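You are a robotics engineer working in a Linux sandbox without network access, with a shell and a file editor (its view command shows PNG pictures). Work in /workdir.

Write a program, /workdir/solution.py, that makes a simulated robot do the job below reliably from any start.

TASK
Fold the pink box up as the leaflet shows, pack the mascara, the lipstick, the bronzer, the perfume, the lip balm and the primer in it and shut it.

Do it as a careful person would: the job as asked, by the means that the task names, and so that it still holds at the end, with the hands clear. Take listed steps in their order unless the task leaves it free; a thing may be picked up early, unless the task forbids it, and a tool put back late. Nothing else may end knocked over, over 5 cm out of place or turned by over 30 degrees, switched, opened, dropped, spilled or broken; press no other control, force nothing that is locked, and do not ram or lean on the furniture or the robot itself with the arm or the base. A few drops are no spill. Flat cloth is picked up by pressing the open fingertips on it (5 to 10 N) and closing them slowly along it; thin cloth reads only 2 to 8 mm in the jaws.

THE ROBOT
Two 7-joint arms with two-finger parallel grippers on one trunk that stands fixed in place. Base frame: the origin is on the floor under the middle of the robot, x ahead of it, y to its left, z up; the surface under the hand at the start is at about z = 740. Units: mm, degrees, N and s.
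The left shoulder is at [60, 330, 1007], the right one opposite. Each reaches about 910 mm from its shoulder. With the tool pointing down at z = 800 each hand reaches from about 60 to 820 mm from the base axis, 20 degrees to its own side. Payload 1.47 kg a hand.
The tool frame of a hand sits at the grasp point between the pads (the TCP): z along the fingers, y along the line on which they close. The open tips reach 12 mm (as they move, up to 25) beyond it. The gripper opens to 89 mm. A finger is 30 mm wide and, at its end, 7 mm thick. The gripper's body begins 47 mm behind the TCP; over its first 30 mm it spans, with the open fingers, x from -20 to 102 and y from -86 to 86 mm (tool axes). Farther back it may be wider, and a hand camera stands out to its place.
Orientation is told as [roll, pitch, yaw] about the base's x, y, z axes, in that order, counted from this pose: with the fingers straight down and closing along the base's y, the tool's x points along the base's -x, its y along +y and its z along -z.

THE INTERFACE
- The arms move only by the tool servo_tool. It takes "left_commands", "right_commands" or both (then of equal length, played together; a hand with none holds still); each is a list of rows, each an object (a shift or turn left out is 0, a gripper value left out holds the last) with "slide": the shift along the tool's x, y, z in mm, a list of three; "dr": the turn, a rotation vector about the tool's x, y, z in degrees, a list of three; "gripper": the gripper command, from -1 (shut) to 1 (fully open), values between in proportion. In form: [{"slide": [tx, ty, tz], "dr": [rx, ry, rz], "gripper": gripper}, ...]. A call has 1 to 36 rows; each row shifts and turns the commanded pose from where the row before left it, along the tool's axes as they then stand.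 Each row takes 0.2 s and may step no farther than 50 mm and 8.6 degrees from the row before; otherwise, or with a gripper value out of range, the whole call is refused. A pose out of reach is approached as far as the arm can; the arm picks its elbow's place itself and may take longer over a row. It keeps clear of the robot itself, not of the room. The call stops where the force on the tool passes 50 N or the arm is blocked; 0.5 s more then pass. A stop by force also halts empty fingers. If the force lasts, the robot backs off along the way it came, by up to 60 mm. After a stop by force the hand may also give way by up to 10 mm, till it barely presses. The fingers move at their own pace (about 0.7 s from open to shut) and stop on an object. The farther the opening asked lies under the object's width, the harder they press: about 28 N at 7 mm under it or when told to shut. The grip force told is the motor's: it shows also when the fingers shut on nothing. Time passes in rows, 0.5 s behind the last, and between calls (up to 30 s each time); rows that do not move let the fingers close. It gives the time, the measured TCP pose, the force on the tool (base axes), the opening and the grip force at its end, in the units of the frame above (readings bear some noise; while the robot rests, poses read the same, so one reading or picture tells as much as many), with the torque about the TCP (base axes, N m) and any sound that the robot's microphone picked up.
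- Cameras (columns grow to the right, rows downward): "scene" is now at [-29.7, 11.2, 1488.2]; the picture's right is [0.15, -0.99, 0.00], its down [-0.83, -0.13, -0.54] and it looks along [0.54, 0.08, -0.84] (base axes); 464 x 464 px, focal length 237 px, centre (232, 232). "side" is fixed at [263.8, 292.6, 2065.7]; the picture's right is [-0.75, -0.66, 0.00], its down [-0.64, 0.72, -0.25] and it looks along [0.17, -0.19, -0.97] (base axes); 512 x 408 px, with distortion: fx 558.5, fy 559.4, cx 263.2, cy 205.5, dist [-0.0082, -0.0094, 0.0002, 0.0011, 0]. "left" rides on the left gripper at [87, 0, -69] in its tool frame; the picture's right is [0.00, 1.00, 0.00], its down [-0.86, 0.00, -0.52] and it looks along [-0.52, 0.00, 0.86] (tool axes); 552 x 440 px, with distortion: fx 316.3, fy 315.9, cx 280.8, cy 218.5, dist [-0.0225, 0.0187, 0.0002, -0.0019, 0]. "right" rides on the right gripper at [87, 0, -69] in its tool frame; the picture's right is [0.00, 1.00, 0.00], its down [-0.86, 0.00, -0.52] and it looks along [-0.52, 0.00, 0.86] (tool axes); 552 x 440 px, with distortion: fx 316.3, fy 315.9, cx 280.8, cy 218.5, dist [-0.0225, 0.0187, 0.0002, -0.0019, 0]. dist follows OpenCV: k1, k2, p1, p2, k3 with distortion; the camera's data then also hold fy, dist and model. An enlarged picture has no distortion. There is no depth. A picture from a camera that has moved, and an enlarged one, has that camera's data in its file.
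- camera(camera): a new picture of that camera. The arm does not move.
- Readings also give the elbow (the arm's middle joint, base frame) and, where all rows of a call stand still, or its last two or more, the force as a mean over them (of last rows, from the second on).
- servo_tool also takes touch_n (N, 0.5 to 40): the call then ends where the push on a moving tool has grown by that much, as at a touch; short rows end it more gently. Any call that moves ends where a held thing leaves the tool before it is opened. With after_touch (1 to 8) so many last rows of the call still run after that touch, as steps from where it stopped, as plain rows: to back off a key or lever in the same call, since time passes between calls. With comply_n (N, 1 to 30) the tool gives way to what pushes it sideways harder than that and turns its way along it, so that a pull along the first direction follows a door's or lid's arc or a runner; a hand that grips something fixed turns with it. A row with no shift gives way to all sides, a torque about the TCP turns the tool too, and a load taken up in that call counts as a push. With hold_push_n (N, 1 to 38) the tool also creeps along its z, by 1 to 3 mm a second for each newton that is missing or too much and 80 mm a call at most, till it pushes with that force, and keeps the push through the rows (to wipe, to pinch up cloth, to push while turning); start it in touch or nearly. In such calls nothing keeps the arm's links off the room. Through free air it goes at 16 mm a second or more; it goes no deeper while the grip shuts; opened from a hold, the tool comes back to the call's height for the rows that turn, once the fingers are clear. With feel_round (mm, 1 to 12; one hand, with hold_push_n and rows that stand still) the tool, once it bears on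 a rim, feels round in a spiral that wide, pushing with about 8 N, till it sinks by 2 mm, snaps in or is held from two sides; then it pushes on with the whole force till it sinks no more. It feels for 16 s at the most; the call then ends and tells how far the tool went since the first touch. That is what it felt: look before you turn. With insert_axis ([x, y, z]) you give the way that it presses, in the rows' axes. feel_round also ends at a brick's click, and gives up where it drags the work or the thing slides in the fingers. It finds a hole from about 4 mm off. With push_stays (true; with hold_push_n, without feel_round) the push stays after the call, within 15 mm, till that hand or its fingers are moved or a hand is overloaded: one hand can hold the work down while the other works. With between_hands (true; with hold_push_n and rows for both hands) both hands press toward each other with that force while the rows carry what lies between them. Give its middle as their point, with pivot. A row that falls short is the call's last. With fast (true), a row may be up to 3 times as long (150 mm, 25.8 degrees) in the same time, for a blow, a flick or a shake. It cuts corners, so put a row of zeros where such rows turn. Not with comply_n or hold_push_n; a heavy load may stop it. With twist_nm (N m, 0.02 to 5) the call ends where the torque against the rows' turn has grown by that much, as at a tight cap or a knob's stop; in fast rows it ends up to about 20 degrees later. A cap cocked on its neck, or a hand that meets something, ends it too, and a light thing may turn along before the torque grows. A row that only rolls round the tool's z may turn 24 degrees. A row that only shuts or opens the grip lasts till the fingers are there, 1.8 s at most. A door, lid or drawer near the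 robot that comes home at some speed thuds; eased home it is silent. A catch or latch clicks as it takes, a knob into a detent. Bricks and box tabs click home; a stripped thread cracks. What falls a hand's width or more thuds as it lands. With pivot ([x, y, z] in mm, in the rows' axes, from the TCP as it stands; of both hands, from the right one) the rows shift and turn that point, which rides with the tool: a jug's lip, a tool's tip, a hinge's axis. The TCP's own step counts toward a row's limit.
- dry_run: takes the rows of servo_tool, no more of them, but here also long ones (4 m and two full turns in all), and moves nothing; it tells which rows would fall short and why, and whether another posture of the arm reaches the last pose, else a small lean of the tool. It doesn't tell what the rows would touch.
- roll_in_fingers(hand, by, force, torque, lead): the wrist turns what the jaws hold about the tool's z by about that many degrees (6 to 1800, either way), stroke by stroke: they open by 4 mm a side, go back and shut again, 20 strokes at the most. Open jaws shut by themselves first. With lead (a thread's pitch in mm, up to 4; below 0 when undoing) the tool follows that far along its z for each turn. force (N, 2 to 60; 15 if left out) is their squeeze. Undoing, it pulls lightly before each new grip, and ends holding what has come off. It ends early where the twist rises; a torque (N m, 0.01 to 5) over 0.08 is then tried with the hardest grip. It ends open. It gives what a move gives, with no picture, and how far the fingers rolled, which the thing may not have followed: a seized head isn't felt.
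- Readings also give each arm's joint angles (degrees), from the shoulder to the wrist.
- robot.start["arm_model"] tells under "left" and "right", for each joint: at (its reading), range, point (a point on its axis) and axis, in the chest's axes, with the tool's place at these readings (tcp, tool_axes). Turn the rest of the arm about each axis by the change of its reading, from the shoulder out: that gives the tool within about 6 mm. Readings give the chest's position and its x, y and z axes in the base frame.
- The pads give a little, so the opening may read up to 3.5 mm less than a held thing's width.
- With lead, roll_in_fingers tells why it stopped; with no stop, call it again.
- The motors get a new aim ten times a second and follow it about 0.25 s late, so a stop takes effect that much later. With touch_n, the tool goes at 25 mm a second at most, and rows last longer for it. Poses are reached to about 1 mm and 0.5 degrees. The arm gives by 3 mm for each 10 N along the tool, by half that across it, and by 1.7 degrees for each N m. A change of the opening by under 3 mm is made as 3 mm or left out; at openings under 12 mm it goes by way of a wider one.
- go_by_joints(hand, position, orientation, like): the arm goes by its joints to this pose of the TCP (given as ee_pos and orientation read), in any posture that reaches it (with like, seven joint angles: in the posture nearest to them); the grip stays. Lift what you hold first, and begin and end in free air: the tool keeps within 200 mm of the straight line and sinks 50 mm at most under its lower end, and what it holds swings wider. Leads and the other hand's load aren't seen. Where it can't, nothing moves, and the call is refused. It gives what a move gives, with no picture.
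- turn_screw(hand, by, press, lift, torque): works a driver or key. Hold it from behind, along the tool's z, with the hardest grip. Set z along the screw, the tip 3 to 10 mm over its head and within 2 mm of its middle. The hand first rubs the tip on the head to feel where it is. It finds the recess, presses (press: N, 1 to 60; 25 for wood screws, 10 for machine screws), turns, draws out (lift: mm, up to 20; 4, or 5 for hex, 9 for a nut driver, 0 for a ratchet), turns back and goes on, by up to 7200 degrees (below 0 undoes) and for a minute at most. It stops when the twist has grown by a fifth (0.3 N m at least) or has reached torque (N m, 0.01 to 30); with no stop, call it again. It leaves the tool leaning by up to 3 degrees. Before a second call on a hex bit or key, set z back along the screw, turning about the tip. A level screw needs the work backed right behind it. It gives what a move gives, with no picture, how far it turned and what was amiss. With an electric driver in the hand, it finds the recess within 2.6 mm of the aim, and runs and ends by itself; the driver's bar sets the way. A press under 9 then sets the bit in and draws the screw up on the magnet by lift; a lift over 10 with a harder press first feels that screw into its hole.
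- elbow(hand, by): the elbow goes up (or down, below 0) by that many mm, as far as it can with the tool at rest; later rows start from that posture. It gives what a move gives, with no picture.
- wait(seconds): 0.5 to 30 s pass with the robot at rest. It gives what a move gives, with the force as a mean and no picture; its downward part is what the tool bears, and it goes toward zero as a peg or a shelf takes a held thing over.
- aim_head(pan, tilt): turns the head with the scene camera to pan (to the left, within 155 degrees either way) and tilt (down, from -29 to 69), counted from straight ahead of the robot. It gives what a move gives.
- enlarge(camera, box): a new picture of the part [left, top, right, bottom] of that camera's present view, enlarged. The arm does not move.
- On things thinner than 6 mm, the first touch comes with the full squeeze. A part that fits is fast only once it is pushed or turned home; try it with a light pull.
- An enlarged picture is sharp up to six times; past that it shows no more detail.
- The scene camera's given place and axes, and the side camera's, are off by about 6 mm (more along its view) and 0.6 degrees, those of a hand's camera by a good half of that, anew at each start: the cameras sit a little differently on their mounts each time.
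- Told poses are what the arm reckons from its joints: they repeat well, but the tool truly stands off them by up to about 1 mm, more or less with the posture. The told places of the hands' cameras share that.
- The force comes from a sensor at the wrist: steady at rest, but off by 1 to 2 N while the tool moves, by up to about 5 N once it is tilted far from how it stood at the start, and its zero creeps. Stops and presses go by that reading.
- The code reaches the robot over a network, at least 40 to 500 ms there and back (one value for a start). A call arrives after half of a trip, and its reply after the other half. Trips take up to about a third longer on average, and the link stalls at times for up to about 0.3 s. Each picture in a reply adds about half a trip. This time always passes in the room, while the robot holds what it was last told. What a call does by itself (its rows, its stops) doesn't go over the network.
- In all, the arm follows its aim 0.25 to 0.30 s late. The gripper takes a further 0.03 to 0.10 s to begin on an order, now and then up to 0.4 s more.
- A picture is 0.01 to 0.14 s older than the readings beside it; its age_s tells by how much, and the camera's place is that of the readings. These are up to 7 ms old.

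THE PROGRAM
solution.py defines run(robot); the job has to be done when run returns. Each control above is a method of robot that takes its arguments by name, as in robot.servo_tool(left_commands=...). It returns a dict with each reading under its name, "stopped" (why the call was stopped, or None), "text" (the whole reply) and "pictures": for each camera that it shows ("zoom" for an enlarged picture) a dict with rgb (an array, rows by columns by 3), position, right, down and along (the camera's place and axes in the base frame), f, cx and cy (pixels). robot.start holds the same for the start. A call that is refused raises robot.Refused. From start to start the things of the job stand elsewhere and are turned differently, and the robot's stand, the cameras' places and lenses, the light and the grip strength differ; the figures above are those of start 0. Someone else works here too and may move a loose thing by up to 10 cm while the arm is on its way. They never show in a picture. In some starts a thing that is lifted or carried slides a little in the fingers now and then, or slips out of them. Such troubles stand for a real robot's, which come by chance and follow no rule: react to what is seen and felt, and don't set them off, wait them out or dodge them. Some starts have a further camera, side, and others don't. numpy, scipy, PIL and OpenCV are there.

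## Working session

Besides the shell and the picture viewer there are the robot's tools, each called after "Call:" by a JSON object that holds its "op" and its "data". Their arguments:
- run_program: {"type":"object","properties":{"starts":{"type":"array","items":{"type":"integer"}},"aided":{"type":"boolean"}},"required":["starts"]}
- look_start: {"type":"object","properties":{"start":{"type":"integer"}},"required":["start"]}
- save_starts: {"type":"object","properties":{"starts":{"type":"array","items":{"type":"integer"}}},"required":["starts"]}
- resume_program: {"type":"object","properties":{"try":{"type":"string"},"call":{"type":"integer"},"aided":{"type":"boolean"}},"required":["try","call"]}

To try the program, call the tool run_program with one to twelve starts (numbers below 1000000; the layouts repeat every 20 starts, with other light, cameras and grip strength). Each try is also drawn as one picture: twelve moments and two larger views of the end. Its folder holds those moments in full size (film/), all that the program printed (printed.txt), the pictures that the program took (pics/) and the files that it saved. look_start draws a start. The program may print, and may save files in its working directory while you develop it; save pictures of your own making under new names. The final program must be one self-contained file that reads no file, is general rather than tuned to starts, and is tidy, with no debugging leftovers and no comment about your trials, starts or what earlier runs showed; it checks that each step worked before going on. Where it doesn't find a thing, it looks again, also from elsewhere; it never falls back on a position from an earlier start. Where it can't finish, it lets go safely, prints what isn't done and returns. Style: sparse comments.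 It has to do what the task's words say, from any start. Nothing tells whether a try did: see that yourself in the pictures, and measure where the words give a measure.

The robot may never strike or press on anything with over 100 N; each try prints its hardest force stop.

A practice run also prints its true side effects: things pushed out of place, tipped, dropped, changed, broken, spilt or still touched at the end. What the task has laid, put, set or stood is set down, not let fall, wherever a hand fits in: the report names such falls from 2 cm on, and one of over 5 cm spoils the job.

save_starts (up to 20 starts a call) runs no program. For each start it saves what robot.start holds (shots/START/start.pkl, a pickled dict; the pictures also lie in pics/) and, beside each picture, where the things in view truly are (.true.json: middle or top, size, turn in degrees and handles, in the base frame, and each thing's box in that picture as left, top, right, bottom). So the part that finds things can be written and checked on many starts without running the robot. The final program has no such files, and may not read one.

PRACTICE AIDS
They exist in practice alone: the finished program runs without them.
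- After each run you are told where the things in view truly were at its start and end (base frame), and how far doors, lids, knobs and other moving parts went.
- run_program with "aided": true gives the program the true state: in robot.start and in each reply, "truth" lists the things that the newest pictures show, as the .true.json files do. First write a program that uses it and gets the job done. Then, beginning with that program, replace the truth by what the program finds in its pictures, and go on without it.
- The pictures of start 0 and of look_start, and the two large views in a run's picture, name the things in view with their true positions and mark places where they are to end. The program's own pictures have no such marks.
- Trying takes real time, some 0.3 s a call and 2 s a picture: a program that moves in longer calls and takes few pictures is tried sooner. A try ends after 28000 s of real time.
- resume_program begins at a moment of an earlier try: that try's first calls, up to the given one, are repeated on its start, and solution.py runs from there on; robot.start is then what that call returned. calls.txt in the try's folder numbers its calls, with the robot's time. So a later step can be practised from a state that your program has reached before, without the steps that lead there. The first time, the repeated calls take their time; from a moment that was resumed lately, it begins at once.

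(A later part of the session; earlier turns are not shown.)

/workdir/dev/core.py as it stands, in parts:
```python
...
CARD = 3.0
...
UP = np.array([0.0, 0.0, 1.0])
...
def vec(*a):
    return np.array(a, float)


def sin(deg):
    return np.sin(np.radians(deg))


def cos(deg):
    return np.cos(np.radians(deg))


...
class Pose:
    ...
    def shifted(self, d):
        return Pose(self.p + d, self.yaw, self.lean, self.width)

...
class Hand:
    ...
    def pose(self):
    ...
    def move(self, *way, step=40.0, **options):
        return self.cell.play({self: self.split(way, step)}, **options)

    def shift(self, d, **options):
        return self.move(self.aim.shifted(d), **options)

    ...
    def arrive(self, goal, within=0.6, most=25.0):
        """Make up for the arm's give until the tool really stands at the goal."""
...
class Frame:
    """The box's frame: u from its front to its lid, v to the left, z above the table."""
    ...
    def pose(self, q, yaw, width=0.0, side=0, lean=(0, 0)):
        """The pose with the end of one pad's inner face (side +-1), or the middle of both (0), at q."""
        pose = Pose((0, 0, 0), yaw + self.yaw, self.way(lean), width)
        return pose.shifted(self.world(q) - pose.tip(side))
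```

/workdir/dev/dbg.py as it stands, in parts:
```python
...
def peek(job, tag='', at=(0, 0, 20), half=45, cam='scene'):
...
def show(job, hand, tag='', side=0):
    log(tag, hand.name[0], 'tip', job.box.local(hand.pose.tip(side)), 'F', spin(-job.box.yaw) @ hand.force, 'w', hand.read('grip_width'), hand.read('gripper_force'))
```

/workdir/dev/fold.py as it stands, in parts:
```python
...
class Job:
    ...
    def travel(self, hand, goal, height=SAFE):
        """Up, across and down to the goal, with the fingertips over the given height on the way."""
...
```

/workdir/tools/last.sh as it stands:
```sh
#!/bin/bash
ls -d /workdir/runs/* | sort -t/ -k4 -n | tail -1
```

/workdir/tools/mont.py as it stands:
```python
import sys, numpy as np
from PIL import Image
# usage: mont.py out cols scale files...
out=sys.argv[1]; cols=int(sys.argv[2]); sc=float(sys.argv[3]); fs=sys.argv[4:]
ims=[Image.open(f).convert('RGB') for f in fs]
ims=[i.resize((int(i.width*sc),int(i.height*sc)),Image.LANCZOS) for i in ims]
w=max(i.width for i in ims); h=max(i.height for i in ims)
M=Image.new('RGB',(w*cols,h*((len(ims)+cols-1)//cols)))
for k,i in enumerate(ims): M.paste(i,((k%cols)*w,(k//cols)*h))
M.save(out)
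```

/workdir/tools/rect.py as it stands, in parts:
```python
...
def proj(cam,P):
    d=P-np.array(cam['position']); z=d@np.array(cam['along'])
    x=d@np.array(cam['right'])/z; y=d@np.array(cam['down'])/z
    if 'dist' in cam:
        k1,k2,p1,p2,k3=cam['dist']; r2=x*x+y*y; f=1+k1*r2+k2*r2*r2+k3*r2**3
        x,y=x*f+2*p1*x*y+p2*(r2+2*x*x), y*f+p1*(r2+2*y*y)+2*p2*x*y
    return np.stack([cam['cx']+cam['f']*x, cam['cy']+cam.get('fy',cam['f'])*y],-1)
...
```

```bash
cd /workdir && cat dev/fold.py && cat dev/e2.py && cat tools/mk.sh tools/res.sh tools/rect.py
```

```text
SAFE = 110.0
SPRING = 29.0


class Job:
    def __init__(self, robot):
        self.cell = Cell(robot)
        self.left, self.right = self.cell.left, self.cell.right
        self.box = None
        self.holder, self.anchor = None, None

    def travel(self, hand, goal, height=SAFE):
        """Up, across and down to the goal, with the fingertips over the given height on the way."""
        hand.sync()
        def over(pose):
            return pose.shifted(UP * max(0.0, TABLE + height - pose.tip()[2]))
        way = [over(hand.aim)] * 2 if hand.aim.tip()[2] < TABLE + height - 1 else []
        way += [over(goal)] * 3
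        if goal.tip()[2] < TABLE + height - 1:
            way.append(goal)
        if hand.move(*way):
            raise Failed(f"the {hand.name} hand met something on its way")
        hand.tare()

    def park(self, hand, height=SAFE):
        self.travel(hand, Pose((400, hand.sign * (400 if hand.sign > 0 else 250), TABLE + 200), hand.aim.yaw, width=hand.aim.width), height)

    def hold(self, hand, u, v, yaw, force=22.0, width=0.0, lean=(0, 0), level=CARD, height=SAFE):
        self.travel(hand, self.box.pose((u, v, level + 7), yaw, width, lean=lean), height)
        if not hand.touch(-12 * UP):
            raise Failed("there is nothing to hold down")
        self.holder, self.anchor = hand, hand.pose.tip()
        axis = hand.aim.axes.T @ -UP
        self.cell.play({hand: [hand.aim] * 4}, hold_push_n=force, push_stays=True, insert_axis=axis.tolist(), comply_n=2)
        self.follow()
        show(self, hand, 'hold')

    def follow(self):
        """The box slides on the table before it slides under the holding fingers."""
        if self.holder:
            tip = self.holder.pose.tip()
            self.box.origin[:2] += (tip - self.anchor)[:2]
            self.anchor = tip

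    def let_go(self):
        hand, self.holder = self.holder, None
        hand.sync()
        hand.shift(12 * UP, step=3.0)

    def lift_edge(self, hand, hinge, out, length, yaw, squeeze=12.0, angle=50.0, width=80.0):
        """Raise a flat panel by friction on its cut edge. Gives the side of the working finger and where the edge was felt."""
        hinge, out = vec(*hinge, 0), vec(*out, 0)
        side = int(round(out @ vec(-sin(yaw), cos(yaw), 0)))
        lean = out * np.degrees((CARD + 1.2) / width)
        self.follow()
        self.travel(hand, self.box.pose(hinge + out * (length + 5) + 7 * UP, yaw, width, side, lean))
        if not hand.touch(-12 * UP, 2.0):
            raise Failed("the table is not where it should be")
        show(self, hand, 'table', side)
        inward = -self.box.way(out)
        hand.shift(7 * inward, step=1.5)
        for _ in range(8):
            missing = squeeze + hand.force @ inward
            if missing < 1.0:
                break
            hand.shift(min(3.0, 0.5 * missing) * inward, step=1.0)
        self.follow()
        show(self, hand, 'edge', side)
        felt = (self.box.local(hand.pose.tip(side)) - hinge) @ out - length
        start = hand.aim
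        arc = [start.shifted(length * ((1 - cos(a)) * inward + sin(a) * UP)) for a in np.linspace(0, angle, 2 + int(length * angle / 140))[1:]]
        hand.move(*arc)
        show(self, hand, 'lifted', side)
        held = norm(hand.force) > 3.0
        hand.move(hand.aim.shifted(-14 * inward + 3 * UP), hand.aim.shifted(-(length * (1 - cos(angle)) + 16) * inward + 3 * UP), step=5.0)
        return side, felt, held

    def push_over(self, hand, hinge, out, length, yaw, side, angle, width=50.0, depth=14.0):
        """Get a pad behind a half raised panel and bend it to the angle."""
        hinge, out = vec(*hinge, CARD / 2), vec(*out, 0)
        def tip(a):
            r = length if a < 90 else length - depth
            q = hinge + out * (r * cos(a) + CARD / 2 * sin(a)) + UP * (r * sin(a) - CARD / 2 * cos(a) - (depth if a < 90 else 0))
            q[2] = max(q[2], 1.5)
            return self.box.pose(q, yaw, width, side, out * 6.0)
        self.follow()
        hand.sync()
        first = tip(0).shifted(self.box.way(out) * 6)
        hand.move(hand.aim.opened(width), first.shifted(UP * (hand.aim.p[2] - first.p[2])), first, first, step=15.0)
        hand.tare()
        hand.move(*[tip(a) for a in np.linspace(15, angle, 16)], step=6.0)
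        self.follow()
        hand.arrive(tip(angle))
        show(self, hand, 'over', side)
        peek(self, 'over', hinge)
        hand.move(*[tip(a) for a in np.linspace(angle, 92, 4)[1:]], tip(92).shifted(self.box.way(out) * 14), step=6.0)

    def fold_side(self, s):
        hand = self.left if s > 0 else self.right
        yaw = 180 if s > 0 else 0
        side, felt, held = self.lift_edge(hand, (0, s * 101), (0, s), 43.0, yaw)
        log('felt', felt, held)
        self.push_over(hand, (0, s * 101), (0, s), 43.0, yaw, side, 88 + SPRING)

    def fold_ear(self, s, end, angle):
        hand = self.left if s > 0 else self.right
        yaw = 180 if s > 0 else 0
        hinge = vec(end * 68.7, s * 101, 7)
        def finger(a, gap=0.0):
            along, normal = vec(end * cos(a), -s * sin(a), 0), vec(end * sin(a), s * cos(a), 0)
            size = max(15.5 * abs(normal[0]) + 6.5 * abs(normal[1]), 8 * abs(normal[0]) + 13 * abs(normal[1]))
            return self.box.pose(hinge + 33 * along + (CARD / 2 + size + gap) * normal, yaw)
        self.follow()
        self.travel(hand, finger(0, 10), 70)
        hand.move(*[finger(a) for a in np.linspace(0, angle, 14)], step=8.0)
        self.follow()
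        hand.arrive(finger(angle))
        show(self, hand, 'ear')
        peek(self, 'ear', hinge)
        hand.move(finger(angle - 15), finger(angle - 30), finger(angle - 35, 4), step=8.0)

def run(robot):
    job = Job(robot); job.box = Frame(429.8, 180, -0.6)
    L, R = job.left, job.right
    job.travel(L, job.box.pose((0, 170, 150), 180, 80))
    job.hold(R, 0, -55, 0)
    job.fold_side(1); peek(job, 'left')
    job.let_go(); job.park(R)
    job.hold(L, 0, 45, 180)
    job.fold_side(-1); peek(job, 'right')
    job.fold_ear(-1, -1, 114); job.fold_ear(-1, 1, 114); job.park(R); peek(job, 'right ears')
    job.let_go(); job.park(L)
    job.hold(R, 0, -50, 0)
    job.fold_ear(1, 1, 114); job.fold_ear(1, -1, 114); job.park(L); peek(job, 'left ears')
#!/bin/bash
cd /workdir; cat dev/core.py dev/dbg.py $(ls dev/vision.py 2>/dev/null) dev/fold.py dev/$1.py > solution.py; python3 -m py_compile solution.py
#!/bin/bash
cd /workdir; d=$(tools/last.sh); echo $d; cat $(find $d -name log.txt); grep -a -A12 Traceback $d/printed.txt
rm -f pics/m.png; f=$(ls $d/pics/*.png 2>/dev/null| grep -v 000_); [ -n "$f" ] && python3 tools/mont.py pics/m.png ${1:-4} ${2:-0.8} $f
import json, numpy as np, cv2, sys
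from PIL import Image
def proj(cam,P):
    d=P-np.array(cam['position']); z=d@np.array(cam['along'])
    x=d@np.array(cam['right'])/z; y=d@np.array(cam['down'])/z
    if 'dist' in cam:
        k1,k2,p1,p2,k3=cam['dist']; r2=x*x+y*y; f=1+k1*r2+k2*r2*r2+k3*r2**3
        x,y=x*f+2*p1*x*y+p2*(r2+2*x*x), y*f+p1*(r2+2*y*y)+2*p2*x*y
    return np.stack([cam['cx']+cam['f']*x, cam['cy']+cam.get('fy',cam['f'])*y],-1)
def rect(f,c,yaw,u0,u1,v0,v1,s,z=743):
    cam=json.load(open(f.replace('.png','.json'))); im=np.array(Image.open(f).convert('RGB'))
    V,U=np.meshgrid(np.arange(v1,v0,-1/s),np.arange(u1,u0,-1/s))
    a=np.radians(yaw)
    P=np.stack([c[0]+U*np.cos(a)-V*np.sin(a), c[1]+U*np.sin(a)+V*np.cos(a), np.full_like(U,z)],-1)
    q=proj(cam,P).astype(np.float32)-0.5
    out=cv2.remap(im,q[...,0],q[...,1],cv2.INTER_CUBIC)
    for u in range(int(np.ceil(u0/10))*10,u1,10):
        y=int((u1-u)*s); cv2.line(out,(0,y),(8,y),(0,0,0)); 
        if u%20==0: cv2.putText(out,str(u),(10,y+4),0,0.4,(0,0,0))
        for v in range(int(np.ceil(v0/10))*10,v1,10): cv2.circle(out,(int((v1-v)*s),y),1,(0,0,255) if (u%50 or v%50) else (0,255,0),-1)
    for v in range(int(np.ceil(v0/20))*20,v1,20):
        x=int((v1-v)*s); cv2.putText(out,str(v),(x-12,12),0,0.4,(0,0,0))
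    return out
if __name__=='__main__':
    a=rect('runs/003_start0/pics/010_left.png',(429.8,180),-0.6,20,295,-160,160,3)
    b=rect('runs/004_start0/pics/013_left.png',(429.8,180),-0.6,-180,95,-160,160,3)
    Image.fromarray(np.hstack([a,b])).save('pics/m.png')
```

View /workdir/start0/pics/000_scene.png

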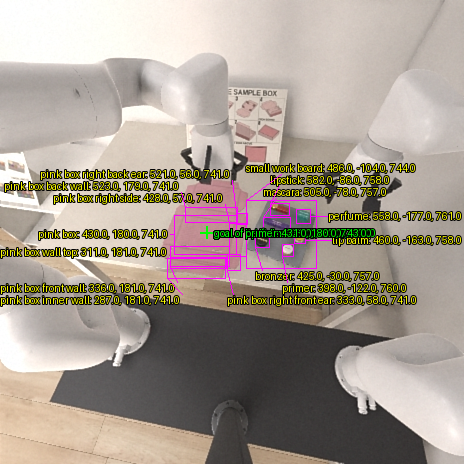

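```bash
cd /workdir && ls pics runs/*/pics | head -120; cat runs/014_start0/calls.txt | head -80
```

```text
pics:
all_scene.png
m.png

runs/002_start0/pics:
000_left.json
000_left.png
000_right.json
000_right.png
000_scene.json
000_scene.png
000_side.json
000_side.png
002_zoom.json
002_zoom.png
003_zoom.json
003_zoom.png
004_zoom.json
004_zoom.png
005_zoom.json
005_zoom.png

runs/003_start0/pics:
000_left.json
000_left.png
000_right.json
000_right.png
000_scene.json
000_scene.png
000_side.json
000_side.png
003_left.json
003_left.png
004_zoom.json
004_zoom.png
005_zoom.json
005_zoom.png
006_zoom.json
006_zoom.png
007_zoom.json
007_zoom.png
010_left.json
010_left.png
012_left.json
012_left.png

runs/004_start0/pics:
000_left.json
000_left.png
000_right.json
000_right.png
000_scene.json
000_scene.png
000_side.json
000_side.png
003_left.json
003_left.png
004_zoom.json
004_zoom.png
005_zoom.json
005_zoom.png
006_zoom.json
006_zoom.png
007_zoom.json
007_zoom.png
008_zoom.json
008_zoom.png
009_zoom.json
009_zoom.png
010_zoom.json
010_zoom.png
011_zoom.json
011_zoom.png
014_left.json
014_left.png
015_zoom.json
015_zoom.png
016_zoom.json
016_zoom.png

runs/005_start0/pics:
000_left.json
000_left.png
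000_right.json
000_right.png
000_scene.json
000_scene.png
000_side.json
000_side.png
003_zoom.json
003_zoom.png
006_zoom.json
006_zoom.png
008_zoom.json
008_zoom.png
010_zoom.json
010_zoom.png
013_zoom.json
013_zoom.png

runs/006_start0/pics:
000_left.json
000_left.png
000_right.json
000_right.png
000_scene.json
000_scene.png
000_side.json
000_side.png
009_zoom.json
009_zoom.png
011_zoom.json
011_zoom.png
013_zoom.json
013_zoom.png
015_zoom.json
015_zoom.png
018_zoom.json
018_zoom.png
020_zoom.json
1 5.4 s servo_tool
2 9.0 s servo_tool
3 10.7 s servo_tool
4 12.1 s servo_tool
5 14.1 s servo_tool
6 15.9 s servo_tool
7 17.5 s servo_tool
8 18.7 s servo_tool
9 19.5 s servo_tool
10 20.3 s servo_tool
11 24.1 s servo_tool
12 26.1 s servo_tool
13 28.1 s servo_tool
14 32.1 s servo_tool
15 32.9 s servo_tool
16 33.0 s enlarge
17 34.8 s servo_tool
18 34.9 s enlarge
19 36.3 s servo_tool
20 40.1 s servo_tool
21 42.7 s servo_tool
22 44.5 s servo_tool
23 45.9 s servo_tool
24 49.3 s servo_tool
25 50.7 s servo_tool
26 52.3 s servo_tool
27 53.5 s servo_tool
28 54.7 s servo_tool
29 55.9 s servo_tool
30 57.1 s servo_tool
31 58.3 s servo_tool
32 59.5 s servo_tool
33 60.7 s servo_tool
34 61.9 s servo_tool
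35 65.7 s servo_tool
36 67.7 s servo_tool
37 70.0 s servo_tool
38 74.0 s servo_tool
39 75.0 s servo_tool
40 75.8 s servo_tool
41 76.6 s servo_tool
42 77.4 s servo_tool
43 77.4 s enlarge
44 79.7 s servo_tool
45 79.7 s enlarge
46 82.2 s servo_tool
47 85.8 s servo_tool
48 86.6 s servo_tool
49 86.6 s enlarge
50 88.3 s servo_tool
51 91.5 s servo_tool
52 95.2 s servo_tool
53 96.0 s servo_tool
54 96.8 s servo_tool
55 97.6 s servo_tool
56 98.5 s servo_tool
57 98.5 s enlarge
58 100.1 s servo_tool
59 103.9 s servo_tool
60 104.0 s enlarge
61 105.4 s servo_tool
62 108.2 s servo_tool
63 111.8 s servo_tool
64 113.5 s servo_tool
65 114.9 s servo_tool
66 117.3 s servo_tool
67 120.9 s servo_tool
68 121.0 s enlarge
69 123.4 s servo_tool
70 126.8 s servo_tool
```

View /workdir/shots/0/pics/000_side.png

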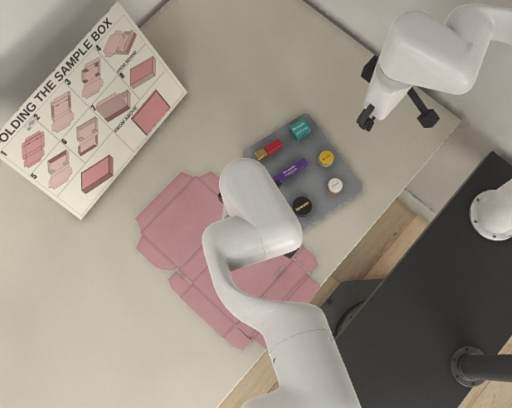

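```bash
cd /workdir && python3 tools/mont.py pics/leaf.png 2 1.0 runs/002_start0/pics/00[2-5]_zoom.png && python3 tools/rect.py && cp pics/m.png pics/blank.png; ls pics
```

```text
all_scene.png
leaf.png
m.pngTraceback (most recent call last):
  File "/workdir/tools/rect.py", line 26, in <module>
    b=rect('runs/004_start0/pics/013_left.png',(429.8,180),-0.6,-180,95,-160,160,3)
  File "/workdir/tools/rect.py", line 11, in rect
    cam=json.load(open(f.replace('.png','.json'))); im=np.array(Image.open(f).convert('RGB'))
                  ~~~~^^^^^^^^^^^^^^^^^^^^^^^^^^^
FileNotFoundError: [Errno 2] No such file or directory: 'runs/004_start0/pics/013_left.json'
```

```bash
cd /workdir && sed -i 's/013_left/014_left/' tools/rect.py && python3 tools/rect.py && cp pics/m.png pics/blank.png; ls pics
```

```text
all_scene.png
blank.png
leaf.png
m.png
```

View /workdir/pics/leaf.png

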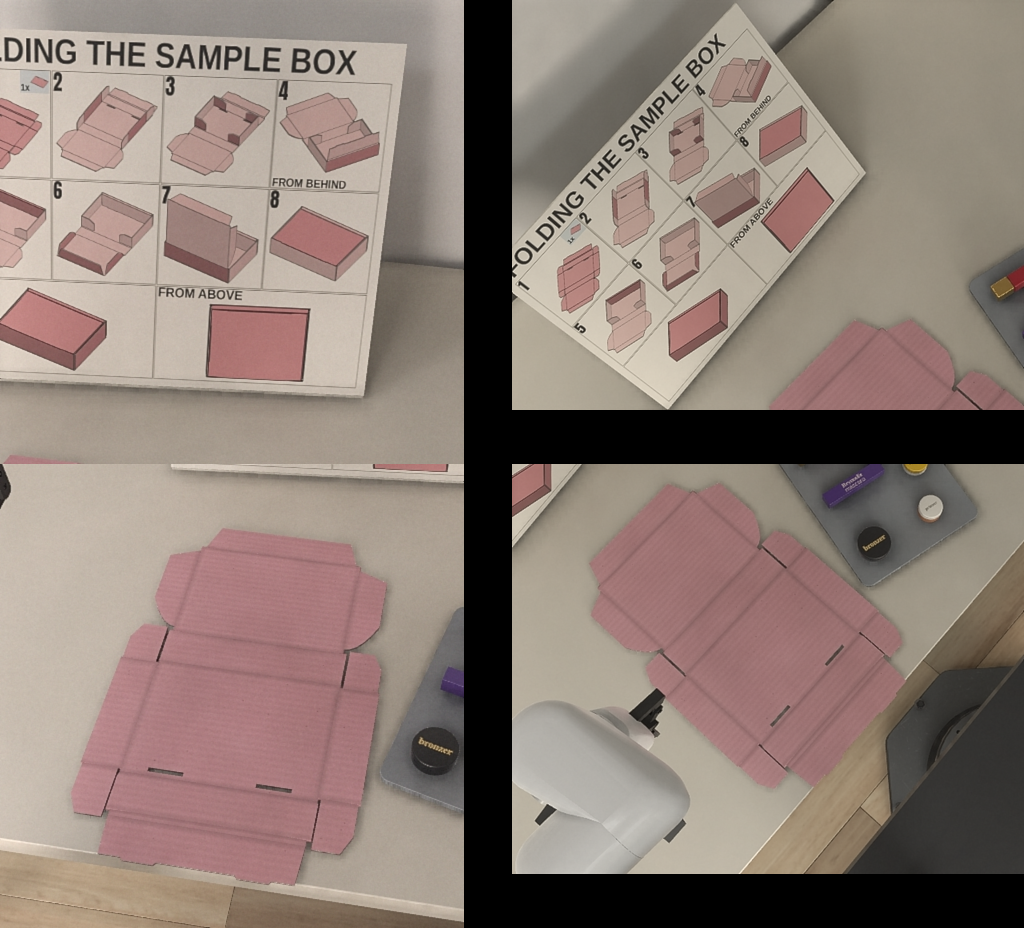

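View /workdir/pics/blank.png

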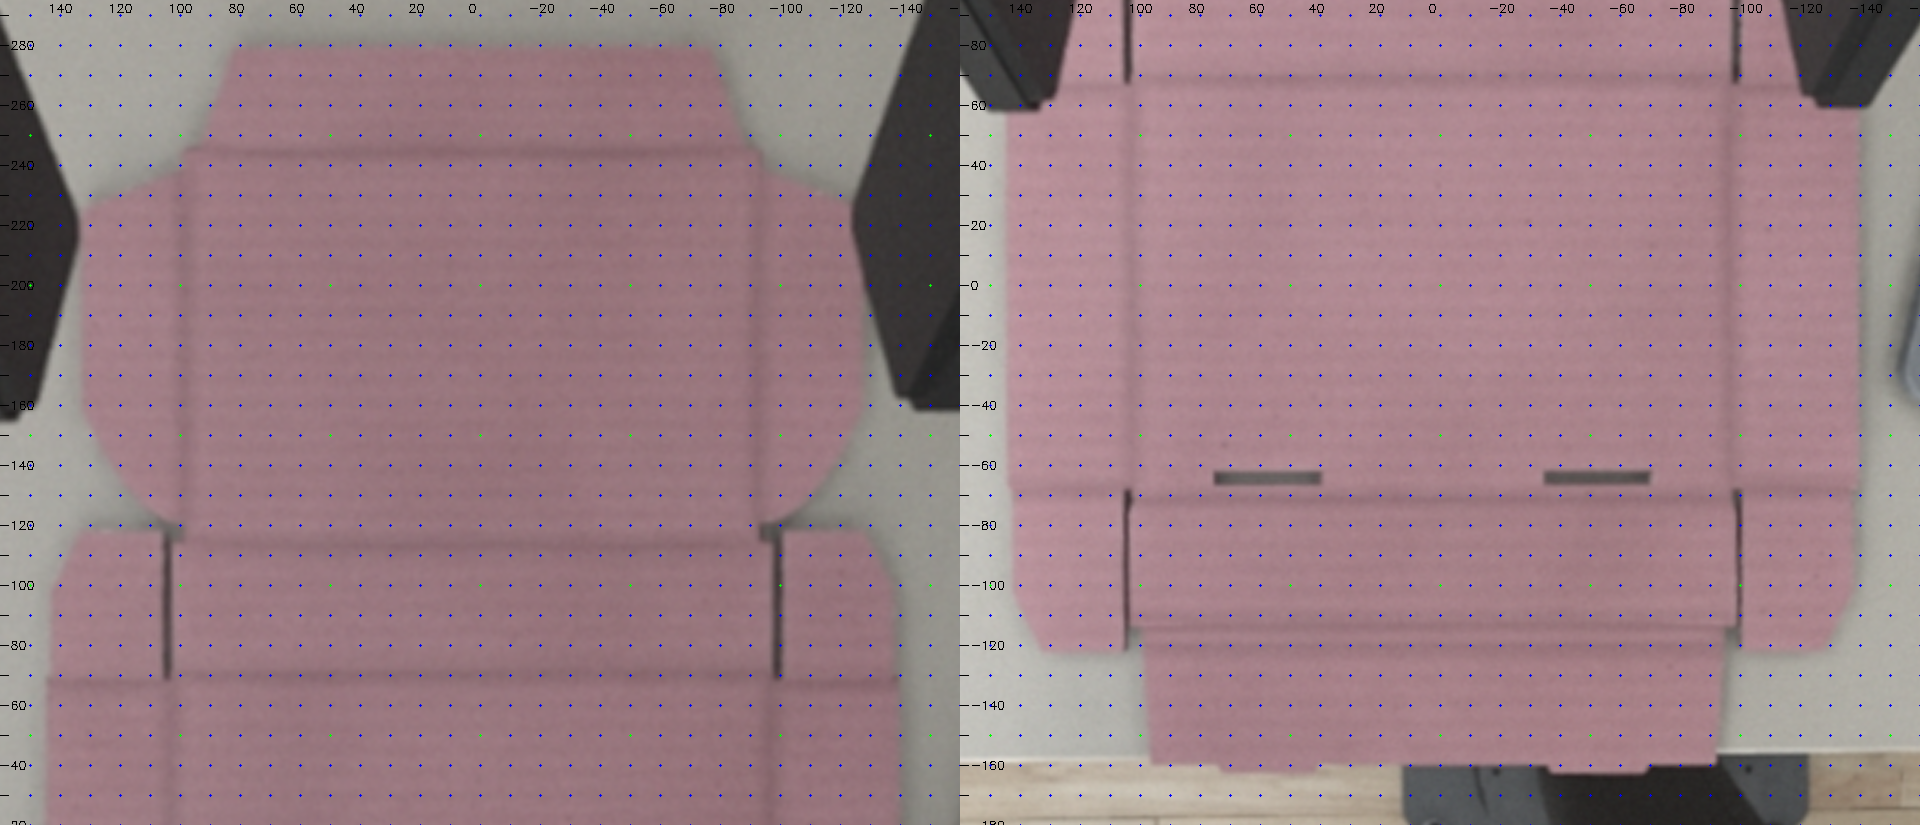

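```bash
cd /workdir && cat runs/014_start0/log.txt 2>/dev/null || find runs/014_start0 -name log.txt | xargs cat; python3 - <<'E'
import json,glob
for s in range(20):
    T={}
    for f in glob.glob(f'shots/{s}/pics/*.true.json'):
        d=json.load(open(f))
        d=d if isinstance(d,list) else d.get('things',d)
        for t in d: T[t['name']]=t
    b=T.get('pink box'); w=T.get('small work board')
    print(s, b['centre'], round(b['yaw']+90,1), w and (w['centre'], w['yaw']), [k for k in T if not k.startswith('pink') and k not in ('small work board','mascara','lipstick','bronzer','perfume','lip balm','primer')])
E
```

```text
hold r tip [  0.  -55.8   2.5] F [-3.5 -4.2 20.9] w 0.0 21.5
table l tip [ -0.2 148.9   0.2] F [-0.4 -0.6  0.6] w 79.9 0.0
edge l tip [ -0.4 144.5   0. ] F [ 0.5 12.1 -0.5] w 82.3 6.6
lifted l tip [ -0.2 126.7  35.1] F [-1.1  7.7  3.5] w 82.1 5.8
felt 0.5144429908418431 True
over l tip [-0.1 89.2 28.4] F [-1.9  3.1  3.3] w 50.4 2.3
SEE over t=33 bwall=0 fwall=0 Lbear=0 Lfear=0 Lside=116 Rbear=0 Rfear=0 Rside=0 [([431.0, 182.0, 741.0], -91.0, 0)]
SEE left t=35 bwall=0 fwall=0 Lbear=0 Lfear=0 Lside=72 Rbear=0 Rfear=0 Rside=0 [([431.0, 182.0, 741.0], -91.0, 0)]
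hold l tip [ 0.2 44.5  2.2] F [-2.5  2.4 20.6] w 0.0 21.7
table r tip [  -0.5 -149.3    3.4] F [ 0.1 -0.2  0.4] w 79.9 0.5
edge r tip [   0.6 -121.6    3.4] F [-1.8 -9.4  1.7] w 79.7 0.0
lifted r tip [   0.3 -115.    24.4] F [ -0.9 -17.2 -11.1] w 76.1 0.0
felt -22.414638611494638 True
over r tip [  0.6 -87.7  27.3] F [  2.1 -13.9   6.8] w 49.9 0.1
SEE over t=77 bwall=0 fwall=0 Lbear=0 Lfear=0 Lside=59 Rbear=0 Rfear=0 Rside=0 [([432.0, 175.0, 741.0], -90.0, 0)]
SEE right t=80 bwall=0 fwall=0 Lbear=0 Lfear=0 Lside=59 Rbear=0 Rfear=0 Rside=0 [([432.0, 175.0, 741.0], -90.0, 0)]
ear r tip [-71.6 -63.2   6.9] F [-0.5 -0.2 -0.2] w 0.0 20.2
SEE ear t=87 bwall=0 fwall=0 innerwall=-0 Lbear=0 Lside=59 Rfear=0 Rside=0 walltop=-0 [([432.0, 175.0, 741.0], -90.0, 0)]
ear r tip [ 72.4 -63.9   7.1] F [0.2 0.1 0. ] w 0.0 20.6
SEE ear t=98 bwall=0 fwall=0 Lbear=0 Lfear=0 Lside=59 lid=-0 Rbear=0 Rside=0 [([432.0, 174.0, 741.0], -90.0, 0)]
SEE right ears t=104 bwall=0 fwall=0 innerwall=-0 Lbear=0 Lfear=0 Lside=59 Rside=0 walltop=-0 [([432.0, 174.0, 741.0], -90.0, 0)]
hold r tip [  0.2 -50.    2.6] F [-2.8 -4.1 20.5] w 0.0 22.5
ear l tip [72.3 63.2  7.3] F [0.9 0.  0.5] w 0.0 22.3
SEE ear t=121 bwall=0 fwall=0 Lbear=99 Llidwing=0 Lside=67 lid=-0 Rbear=0 Rside=0 [([429.0, 175.0, 741.0], -90.0, 0)]
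   # stopped in row 13 (left hand): the force on the tool passed its limit at 87 N (the readings are from after the stop); the commanded pose is now the measured one
0 [430.0, 180.0, 741.0] -1.0 ([486.0, -104.0, 744.0], -105.0) []
1 [435.0, 164.0, 741.0] -2.0 ([484.0, -91.0, 744.0], -90.0) []
2 [483.0, 103.0, 741.0] -3.0 ([544.0, -150.0, 744.0], -87.0) []
3 [484.0, 175.0, 741.0] 10.0 None []
4 [521.0, 93.0, 741.0] -17.0 None []
5 [494.0, 175.0, 741.0] 17.0 ([496.0, -136.0, 744.0], 124.0) []
6 [509.0, 135.0, 741.0] -9.0 ([511.0, -176.0, 744.0], 170.0) []
7 [481.0, 167.0, 741.0] -2.0 ([433.0, -77.0, 744.0], -92.0) []
8 [489.0, 184.0, 741.0] 15.0 ([454.0, -132.0, 744.0], -98.0) []
9 [542.0, 125.0, 741.0] -12.0 ([487.0, -149.0, 744.0], 93.0) []
10 [473.0, 173.0, 741.0] -10.0 None []
11 [528.0, 175.0, 741.0] -14.0 ([536.0, -113.0, 744.0], -109.0) []
12 [556.0, 193.0, 741.0] 1.0 ([546.0, -127.0, 744.0], -149.0) []
13 [443.0, 120.0, 741.0] -2.0 None []
14 [494.0, 153.0, 741.0] 26.0 None []
15 [480.0, 175.0, 741.0] 3.0 ([479.0, -105.0, 744.0], -175.0) []
16 [431.0, 193.0, 741.0] -11.0 None []
17 [495.0, 188.0, 741.0] -16.0 ([459.0, -123.0, 744.0], -108.0) []
18 [549.0, 172.0, 741.0] -19.0 ([547.0, -129.0, 744.0], -108.0) []
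19 [455.0, 162.0, 741.0] 32.0 ([503.0, -135.0, 744.0], 9.0) []
```

```bash
cd /workdir && cat > dev/e3.py <<'E'

def run(robot):
    job = Job(robot); job.box = Frame(430.5, 181.5, -0.8)
    L, R = job.left, job.right
    L.aim.width = 50; R.aim.width = 0
    hinge, out = vec(0, 101, 1.5), vec(0, 1, 0)
    side = int(round(out @ vec(-sin(180), cos(180), 0)))
    def tip(a, length=43, depth=14):
        r = length if a < 90 else length - depth
        q = hinge + out * (r * cos(a) + CARD / 2 * sin(a)) + UP * (r * sin(a) - CARD / 2 * cos(a) - (depth if a < 90 else 0))
        q[2] = max(q[2], 1.5)
        return job.box.pose(q, 180, 80, side, out * 6.0)
    def watch(tag, waits):
        for w in waits:
            if w: job.cell.state = robot.wait(seconds=w)
            peek(job, tag, (0, 101, 20))
    def back(a):
        L.move(*[tip(x) for x in np.linspace(a, 92, 4)[1:]], tip(92).shifted(vec(0, 30, 0)), step=6.0)
    def fold(a):
        L.move(*[tip(x) for x in np.linspace(92, a, 8)], step=6.0); L.arrive(tip(a)); show(job, L, 'at %d' % a, side)
    back(116); watch('after 116', [0, 2, 5, 15, 30, 30])
    fold(116); watch('held', [0, 20]); show(job, L, 'held', side); back(116); watch('after dwell 116', [0, 5, 30])
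    fold(135); watch('held', [0]); back(135); watch('after 135', [0, 5, 30])
    fold(150); watch('held', [0]); back(150); watch('after 150', [0, 5, 30])
E
tools/mk.sh e3
```

```text
(no output)
```

Call:
{"op": "resume_program", "data": {"try": "014_start0", "call": 15, "aided": true}}

```text
start 0: the program ran to its end; ended at 269 s after 40 calls; force stops 0; side effects: sample box is still touched; picture: runs/015_start0/film.png
truly, at the start (base frame, mm): pink box middle [430.0, 180.0, 741.0], turned -91.0 degrees; mascara middle [505.0, -78.0, 757.0], turned -105.0 degrees; pink box inside top [431.0, 180.0, 743.0], turned -91.0 degrees; lipstick middle [582.0, -86.0, 758.0], turned -105.0 degrees; bronzer middle [425.0, -30.0, 757.0], turned -105.0 degrees; perfume middle [558.0, -177.0, 761.0], turned -105.0 degrees; lip balm middle [460.0, -163.0, 758.0], turned -105.0 degrees; primer middle [398.0, -122.0, 760.0], turned -105.0 degrees; pink box right side middle [428.0, 57.0, 741.0], turned to 0.0 degrees (shut 90.0, open 0.0); pink box back wall middle [523.0, 179.0, 741.0], turned to -0.0 degrees (shut 90.0, open 0.0); pink box right back ear middle [521.0, 56.0, 741.0], turned to 0.0 degrees (shut 90.0, open 0.0); pink box front wall middle [336.0, 181.0, 741.0], turned to -0.0 degrees (shut 90.0, open 0.0); pink box right front ear middle [333.0, 58.0, 741.0], turned to 0.0 degrees (shut 90.0, open 0.0); pink box wall top middle [311.0, 181.0, 741.0], turned to -0.0 degrees (shut 90.0, open 0.0); small work board middle [486.0, -104.0, 744.0], turned -105.0 degrees; pink box inner wall middle [287.0, 181.0, 741.0], turned to -0.0 degrees (shut 90.0, open 0.0)
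truly, at the end (base frame, mm): pink box middle [435.0, 179.0, 741.0], turned -90.0 degrees; mascara middle [505.0, -78.0, 757.0], turned -105.0 degrees; pink box inside top [436.0, 179.0, 743.0], turned -90.0 degrees; lipstick middle [582.0, -86.0, 758.0], turned -105.0 degrees; bronzer middle [425.0, -30.0, 757.0], turned -105.0 degrees; perfume middle [558.0, -177.0, 761.0], turned -105.0 degrees; lip balm middle [460.0, -163.0, 758.0], turned -105.0 degrees; primer middle [398.0, -122.0, 760.0], turned -105.0 degrees; pink box left side middle [434.0, 291.0, 760.0], turned to 60.2 degrees (shut 90.0, open 0.0); pink box right side middle [435.0, 55.0, 742.0], turned to 0.0 degrees (shut 90.0, open 0.0); pink box left front ear middle [339.0, 290.0, 760.0], turned to -0.0 degrees (shut 90.0, open 0.0); pink box left back ear middle [527.0, 291.0, 760.0], turned to 0.0 degrees (shut 90.0, open 0.0); pink box back wall middle [528.0, 179.0, 741.0], turned to 0.0 degrees (shut 90.0, open 0.0); pink box front wall middle [341.0, 178.0, 742.0], turned to 0.0 degrees (shut 90.0, open 0.0); pink box right back ear middle [528.0, 56.0, 742.0], turned to 0.1 degrees (shut 90.0, open 0.0); pink box right front ear middle [340.0, 55.0, 742.0], turned to 0.1 degrees (shut 90.0, open 0.0)
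truly, parts that move: pink box right side turns from 90 (shut) to 0 (open) degrees: 0 at the start, 0 to 0 on the way, 0 at the end; pink box back wall turns from 90 (shut) to 0 (open) degrees: -0 at the start, -0 to -0 on the way, 0 at the end; pink box right back ear turns from 90 (shut) to 0 (open) degrees: 0 at the start, 0 to 0.1 on the way, 0.1 at the end; pink box front wall turns from 90 (shut) to 0 (open) degrees: -0 at the start, -0 to 0.1 on the way, 0 at the end; pink box right front ear turns from 90 (shut) to 0 (open) degrees: 0 at the start, 0 to 0.1 on the way, 0.1 at the end; pink box wall top turns from 90 (shut) to 0 (open) degrees: -0 at the start, -0 to -0 on the way, -0 at the end; pink box inner wall turns from 90 (shut) to 0 (open) degrees: -0 at the start, -0 to -0 on the way, -0 at the end; pink box left side turns from 90 (shut) to 0 (open) degrees: 0 at the start, 0 to 116 on the way, 60.2 at the end
```

```bash
cd /workdir && tools/res.sh 6 0.6
```

```text
/workdir/runs/015_start0
SEE after 116 t=36 bwall=0 fwall=0 Lbear=0 Lfear=0 Lside=58 Rbear=0 Rfear=0 Rside=0 [([431.0, 182.0, 741.0], -91.0, 0)]
SEE after 116 t=38 bwall=0 fwall=0 Lbear=0 Lfear=0 Lside=58 Rbear=0 Rfear=0 Rside=0 [([431.0, 182.0, 741.0], -91.0, 0)]
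SEE after 116 t=44 bwall=0 fwall=0 Lbear=0 Lfear=0 Lside=58 Rbear=0 Rfear=0 Rside=0 [([431.0, 182.0, 741.0], -91.0, 0)]
SEE after 116 t=60 bwall=0 fwall=0 Lbear=0 Lfear=0 Lside=58 Rbear=0 Rfear=0 Rside=0 [([432.0, 183.0, 741.0], -90.0, 0)]
SEE after 116 t=90 bwall=0 fwall=0 Lbear=0 Lfear=0 Lside=58 Rbear=0 Rfear=0 Rside=0 [([432.0, 183.0, 741.0], -90.0, 0)]
SEE after 116 t=121 bwall=0 fwall=0 Lbear=0 Lfear=0 Lside=58 Rbear=0 Rfear=0 Rside=0 [([432.0, 183.0, 741.0], -90.0, 0)]
at 116 l tip [ 0.7 91.9 26.5] F [-0.1 27.1  5.8] w 78.7 0.1
SEE held t=125 bwall=0 fwall=0 Lbear=0 Lfear=0 Lside=108 Rbear=0 Rfear=0 Rside=0 [([433.0, 179.0, 741.0], -90.0, 0)]
SEE held t=145 bwall=0 fwall=0 Lbear=0 Lfear=0 Lside=106 Rbear=0 Rfear=0 Rside=0 [([434.0, 178.0, 741.0], -90.0, 0)]
held l tip [ 1.3 91.6 26.4] F [ 1.5 25.8  4.1] w 78.7 0.1
SEE after dwell 116 t=148 bwall=0 fwall=0 Lbear=0 Lfear=0 Lside=60 Rbear=0 Rfear=0 Rside=0 [([434.0, 178.0, 741.0], -90.0, 0)]
SEE after dwell 116 t=154 bwall=0 fwall=0 Lbear=0 Lfear=0 Lside=60 Rbear=0 Rfear=0 Rside=0 [([434.0, 178.0, 741.0], -90.0, 0)]
SEE after dwell 116 t=184 bwall=0 fwall=0 Lbear=0 Lfear=0 Lside=60 Rbear=0 Rfear=0 Rside=0 [([434.0, 180.0, 741.0], -90.0, 0)]
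at 135 l tip [ 1.6 90.  24.6] F [-4.1 28.7 11.2] w 79.9 1.1
SEE held t=187 bwall=0 fwall=0 Lbear=0 Lfear=0 Lside=108 Rbear=0 Rfear=0 Rside=0 [([435.0, 177.0, 741.0], -90.0, 0)]
SEE after 135 t=190 bwall=0 fwall=0 Lbear=0 Lfear=0 Lside=60 Rbear=0 Rfear=0 Rside=0 [([435.0, 178.0, 741.0], -90.0, 0)]
SEE after 135 t=196 bwall=0 fwall=0 Lbear=0 Lfear=0 Lside=60 Rbear=0 Rfear=0 Rside=0 [([435.0, 178.0, 741.0], -90.0, 0)]
SEE after 135 t=226 bwall=0 fwall=0 Lbear=0 Lfear=-0 Lside=60 Rbear=0 Rfear=0 Rside=0 [([434.0, 179.0, 741.0], -90.0, 0)]
at 150 l tip [ 1.6 88.6 22.6] F [-7.1 32.7 19.2] w 81.6 6.1
SEE held t=229 bwall=0 fwall=0 Lbear=0 Lfear=-0 Lside=108 Rbear=0 Rfear=0 Rside=0 [([436.0, 174.0, 741.0], -90.0, 0)]
SEE after 150 t=232 bwall=0 fwall=0 Lbear=0 Lfear=-0 Lside=60 Rbear=0 Rfear=0 Rside=0 [([436.0, 177.0, 741.0], -90.0, 0)]
SEE after 150 t=238 bwall=0 fwall=0 Lbear=0 Lfear=-0 Lside=60 Rbear=0 Rfear=0 Rside=0 [([435.0, 177.0, 741.0], -90.0, 0)]
SEE after 150 t=269 bwall=0 fwall=0 Lbear=0 Lfear=-0 Lside=60 Rbear=0 Rfear=0 Rside=0 [([435.0, 179.0, 741.0], -90.0, 0)]
```

```bash
cd /workdir && cat > dev/e3.py <<'E'

def run(robot):
    job = Job(robot); job.box = Frame(430.5, 181.5, -0.8)
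    L, R = job.left, job.right
    L.aim.width = 50; R.aim.width = 0
    hinge, out = vec(0, 101, 1.5), vec(0, 1, 0)
    def tip(a, r=32):
        q = hinge + out * r * cos(a) + UP * r * sin(a)
        n = out * sin(a) - UP * cos(a)
        return job.box.pose(q + n * 1.5 + out * 6.5, 180, 0)
    def watch(tag, waits):
        for w in waits:
            if w: job.cell.state = robot.wait(seconds=w)
            peek(job, tag, (0, 101, 20))
    L.shift(vec(0, 40, 0), step=8); job.travel(L, job.box.pose((0, 140, 20), 180, 0), 70)
    def fold(a, dwell):
        L.move(*[tip(x) for x in np.linspace(70, a, 14)], step=8.0); L.arrive(tip(a), most=12); show(job, L, 'at %d' % a)
        watch('held', [0])
        if dwell:
            for i in range(3):
                job.cell.state = robot.wait(seconds=dwell / 3); show(job, L, 'dwell')
        L.move(*[tip(x) for x in np.linspace(a, 50, 12)], job.box.pose((0, 145, 20), 180, 0), step=8.0)
        watch('after %d' % a, [0])
    fold(135, 0); fold(150, 0); fold(165, 0); fold(175, 0); fold(175, 15)
    for a in (70, 80, 90, 100, 110, 120, 110, 100, 90, 80):
        L.move(tip(a), step=5.0); L.arrive(tip(a)); job.cell.state = robot.wait(seconds=0.5); show(job, L, 'F at %d' % a)
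E
tools/mk.sh e3
```

```text
(no output)
```

Call:
{"op": "resume_program", "data": {"try": "014_start0", "call": 15, "aided": true}}

```text
start 0: the program ran to its end; ended at 134 s after 70 calls; force stops 0; side effects: sample box is still touched; sample box left side is still touched; picture: runs/016_start0/film.png
truly, at the start (base frame, mm): pink box middle [430.0, 180.0, 741.0], turned -91.0 degrees; mascara middle [505.0, -78.0, 757.0], turned -105.0 degrees; pink box inside top [431.0, 180.0, 743.0], turned -91.0 degrees; lipstick middle [582.0, -86.0, 758.0], turned -105.0 degrees; bronzer middle [425.0, -30.0, 757.0], turned -105.0 degrees; perfume middle [558.0, -177.0, 761.0], turned -105.0 degrees; lip balm middle [460.0, -163.0, 758.0], turned -105.0 degrees; primer middle [398.0, -122.0, 760.0], turned -105.0 degrees; pink box right side middle [428.0, 57.0, 741.0], turned to 0.0 degrees (shut 90.0, open 0.0); pink box back wall middle [523.0, 179.0, 741.0], turned to -0.0 degrees (shut 90.0, open 0.0); pink box right back ear middle [521.0, 56.0, 741.0], turned to 0.0 degrees (shut 90.0, open 0.0); pink box front wall middle [336.0, 181.0, 741.0], turned to -0.0 degrees (shut 90.0, open 0.0); pink box right front ear middle [333.0, 58.0, 741.0], turned to 0.0 degrees (shut 90.0, open 0.0); pink box wall top middle [311.0, 181.0, 741.0], turned to -0.0 degrees (shut 90.0, open 0.0); small work board middle [486.0, -104.0, 744.0], turned -105.0 degrees; pink box inner wall middle [287.0, 181.0, 741.0], turned to -0.0 degrees (shut 90.0, open 0.0)
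truly, at the end (base frame, mm): pink box middle [435.0, 185.0, 741.0], turned -92.0 degrees; mascara middle [505.0, -78.0, 757.0], turned -105.0 degrees; pink box inside top [436.0, 185.0, 743.0], turned -92.0 degrees; lipstick middle [582.0, -86.0, 758.0], turned -105.0 degrees; bronzer middle [425.0, -30.0, 757.0], turned -105.0 degrees; perfume middle [558.0, -177.0, 761.0], turned -105.0 degrees; lip balm middle [460.0, -163.0, 758.0], turned -105.0 degrees; primer middle [398.0, -122.0, 760.0], turned -105.0 degrees; pink box left side middle [439.0, 285.0, 763.0], turned to 95.4 degrees (shut 90.0, open 0.0); pink box right side middle [429.0, 62.0, 742.0], turned to 0.0 degrees (shut 90.0, open 0.0); pink box left front ear middle [351.0, 306.0, 765.0], turned to -41.0 degrees (shut 90.0, open 0.0); pink box left back ear middle [525.0, 298.0, 764.0], turned to -44.5 degrees (shut 90.0, open 0.0); pink box back wall middle [528.0, 181.0, 742.0], turned to 0.0 degrees (shut 90.0, open 0.0); pink box front wall middle [342.0, 189.0, 742.0], turned to 0.0 degrees (shut 90.0, open 0.0); pink box right back ear middle [522.0, 58.0, 742.0], turned to 0.0 degrees (shut 90.0, open 0.0); pink box right front ear middle [334.0, 66.0, 742.0], turned to -0.0 degrees (shut 90.0, open 0.0)
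truly, parts that move: pink box right side turns from 90 (shut) to 0 (open) degrees: 0 at the start, 0 to 0 on the way, 0 at the end; pink box back wall turns from 90 (shut) to 0 (open) degrees: -0 at the start, -0 to -0 on the way, 0 at the end; pink box right back ear turns from 90 (shut) to 0 (open) degrees: 0 at the start, 0 to 0 on the way, 0 at the end; pink box front wall turns from 90 (shut) to 0 (open) degrees: -0 at the start, -0 to -0 on the way, 0 at the end; pink box right front ear turns from 90 (shut) to 0 (open) degrees: 0 at the start, 0 to 0 on the way, -0 at the end; pink box wall top turns from 90 (shut) to 0 (open) degrees: -0 at the start, -0 to -0 on the way, -0 at the end; pink box inner wall turns from 90 (shut) to 0 (open) degrees: -0 at the start, -0 to -0 on the way, -0 at the end; pink box left side turns from 90 (shut) to 0 (open) degrees: 116 at the start, 37.8 to 160.3 on the way, 95.4 at the end
```

```bash
cd /workdir && tools/res.sh 5 0.7
```

```text
/workdir/runs/016_start0
at 135 l tip [ 0.4 85.9 25.4] F [1.6 1.5 3.2] w 0.0 23.0
SEE held t=42 bwall=0 fwall=0 Lbear=-0 Lfear=-1 Lside=134 Rbear=0 Rfear=0 Rside=0 [([431.0, 182.0, 741.0], -91.0, 0)]
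SEE after 135 t=46 bwall=0 fwall=0 Lbear=-0 Lfear=-1 Lside=38 Rbear=0 Rfear=0 Rside=0 [([431.0, 182.0, 741.0], -91.0, 0)]
at 150 l tip [ 0.1 80.7 20.4] F [-3.2  6.7 13.1] w 0.0 22.4
SEE held t=51 bwall=0 fwall=0 Lbear=-21 Lfear=-21 Lside=144 Rbear=0 Rfear=0 Rside=0 [([431.0, 182.0, 741.0], -91.0, 0)]
SEE after 150 t=55 bwall=0 fwall=0 Lbear=-4 Lfear=-4 Lside=41 Rbear=0 Rfear=0 Rside=0 [([432.0, 182.0, 741.0], -91.0, 0)]
at 165 l tip [-0.2 80.  18.6] F [-7.   7.9 18.8] w 0.0 22.3
SEE held t=59 bwall=0 fwall=0 Lbear=-28 Lfear=-28 Lside=147 Rbear=0 Rfear=-0 Rside=0 [([432.0, 182.0, 741.0], -91.0, 0)]
SEE after 165 t=63 bwall=0 fwall=0 Lbear=-4 Lfear=-4 Lside=43 Rbear=0 Rfear=0 Rside=0 [([432.0, 182.0, 741.0], -91.0, 0)]
at 175 l tip [ 0.1 78.5 15.9] F [-8.7  8.4 24.1] w 0.0 23.0
SEE held t=67 bwall=0 fwall=0 Lbear=-48 Lfear=-48 Lside=153 Rbear=0 Rfear=-0 Rside=0 [([432.0, 182.0, 741.0], -91.0, 0)]
SEE after 175 t=70 bwall=0 fwall=0 Lbear=-31 Lfear=-28 Lside=80 Rbear=0 Rfear=-0 Rside=0 [([433.0, 184.0, 741.0], -92.0, 0)]
at 175 l tip [-0.  77.8 12.8] F [-5.8  7.  15.9] w 0.0 22.4
SEE held t=74 bwall=0 fwall=0 Lbear=-76 Lfear=-76 Lside=160 Rbear=0 Rfear=-0 Rside=0 [([433.0, 184.0, 741.0], -92.0, 0)]
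dwell l tip [ 0.2 77.6 12.7] F [-5.2  6.5 15.6] w 0.0 22.3
dwell l tip [ 0.4 77.5 12.7] F [-4.9  6.2 15.3] w 0.0 22.4
dwell l tip [ 0.6 77.4 12.4] F [-4.6  5.9 15.2] w 0.0 22.7
SEE after 175 t=95 bwall=0 fwall=0 Lbear=-45 Lfear=-41 Lside=82 Rbear=0 Rfear=-0 Rside=0 [([435.0, 185.0, 741.0], -92.0, 0)]
F at 70 l tip [ -0.4 120.2  30.6] F [-0.   0.4 -0.2] w 0.0 22.4
F at 80 l tip [  0.2 115.   32.5] F [ 0.1  0.6 -0.1] w 0.0 22.4
F at 90 l tip [  0.1 108.8  33.3] F [0.3 1.  0.1] w 0.0 23.0
F at 100 l tip [  0.2 103.4  34. ] F [ 1.  -1.1  6. ] w 0.0 22.3
F at 110 l tip [-0.2 97.9 32.2] F [0.1 0.7 1.2] w 0.0 22.9
F at 120 l tip [-0.2 92.7 29.7] F [0.1 1.  1.1] w 0.0 23.1
F at 110 l tip [-0.2 97.7 31.9] F [0.6 0.  1.9] w 0.0 22.6
F at 100 l tip [  0.2 103.3  34.1] F [-0.4 -1.8  8.1] w 0.0 22.4
F at 90 l tip [  0.3 108.1  35. ] F [-4.3 -1.7 17.4] w 0.0 22.5
F at 80 l tip [  0.5 113.1  35.9] F [-6.9 -0.6 26.5] w 0.0 22.4
```

```bash
cd /workdir && cat > tools/top.py <<'E'
import sys; sys.path.insert(0,'tools')
from rect import *
def top(f,x0=150,x1=1000,y0=-400,y1=600,s=0.4):
    cam=json.load(open(f.replace('.png','.json'))); im=np.array(Image.open(f).convert('RGB'))
    Y,X=np.meshgrid(np.arange(y1,y0,-1/s),np.arange(x1,x0,-1/s))
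    q=proj(cam,np.stack([X,Y,np.full_like(X,742)],-1)).astype(np.float32)-0.5
    out=cv2.remap(im,q[...,0],q[...,1],cv2.INTER_CUBIC)
    for x in range(200,x1,100):
        for y in range(-300,y1,100): cv2.circle(out,(int((y1-y)*s),int((x1-x)*s)),1,(255,0,0) if (y==0 or x==300) else (0,0,255),-1)
    return out
if __name__=='__main__':
    rows=[]
    for r in range(4):
        rows.append(np.hstack([cv2.putText(top(f'shots/{5*r+c}/pics/000_{sys.argv[1]}.png'),str(5*r+c),(5,20),0,0.7,(255,255,0),2) for c in range(5)]))
    Image.fromarray(np.vstack(rows)).save('pics/top.png')
E
python3 tools/top.py scene && echo ok
```

```text
ok
```

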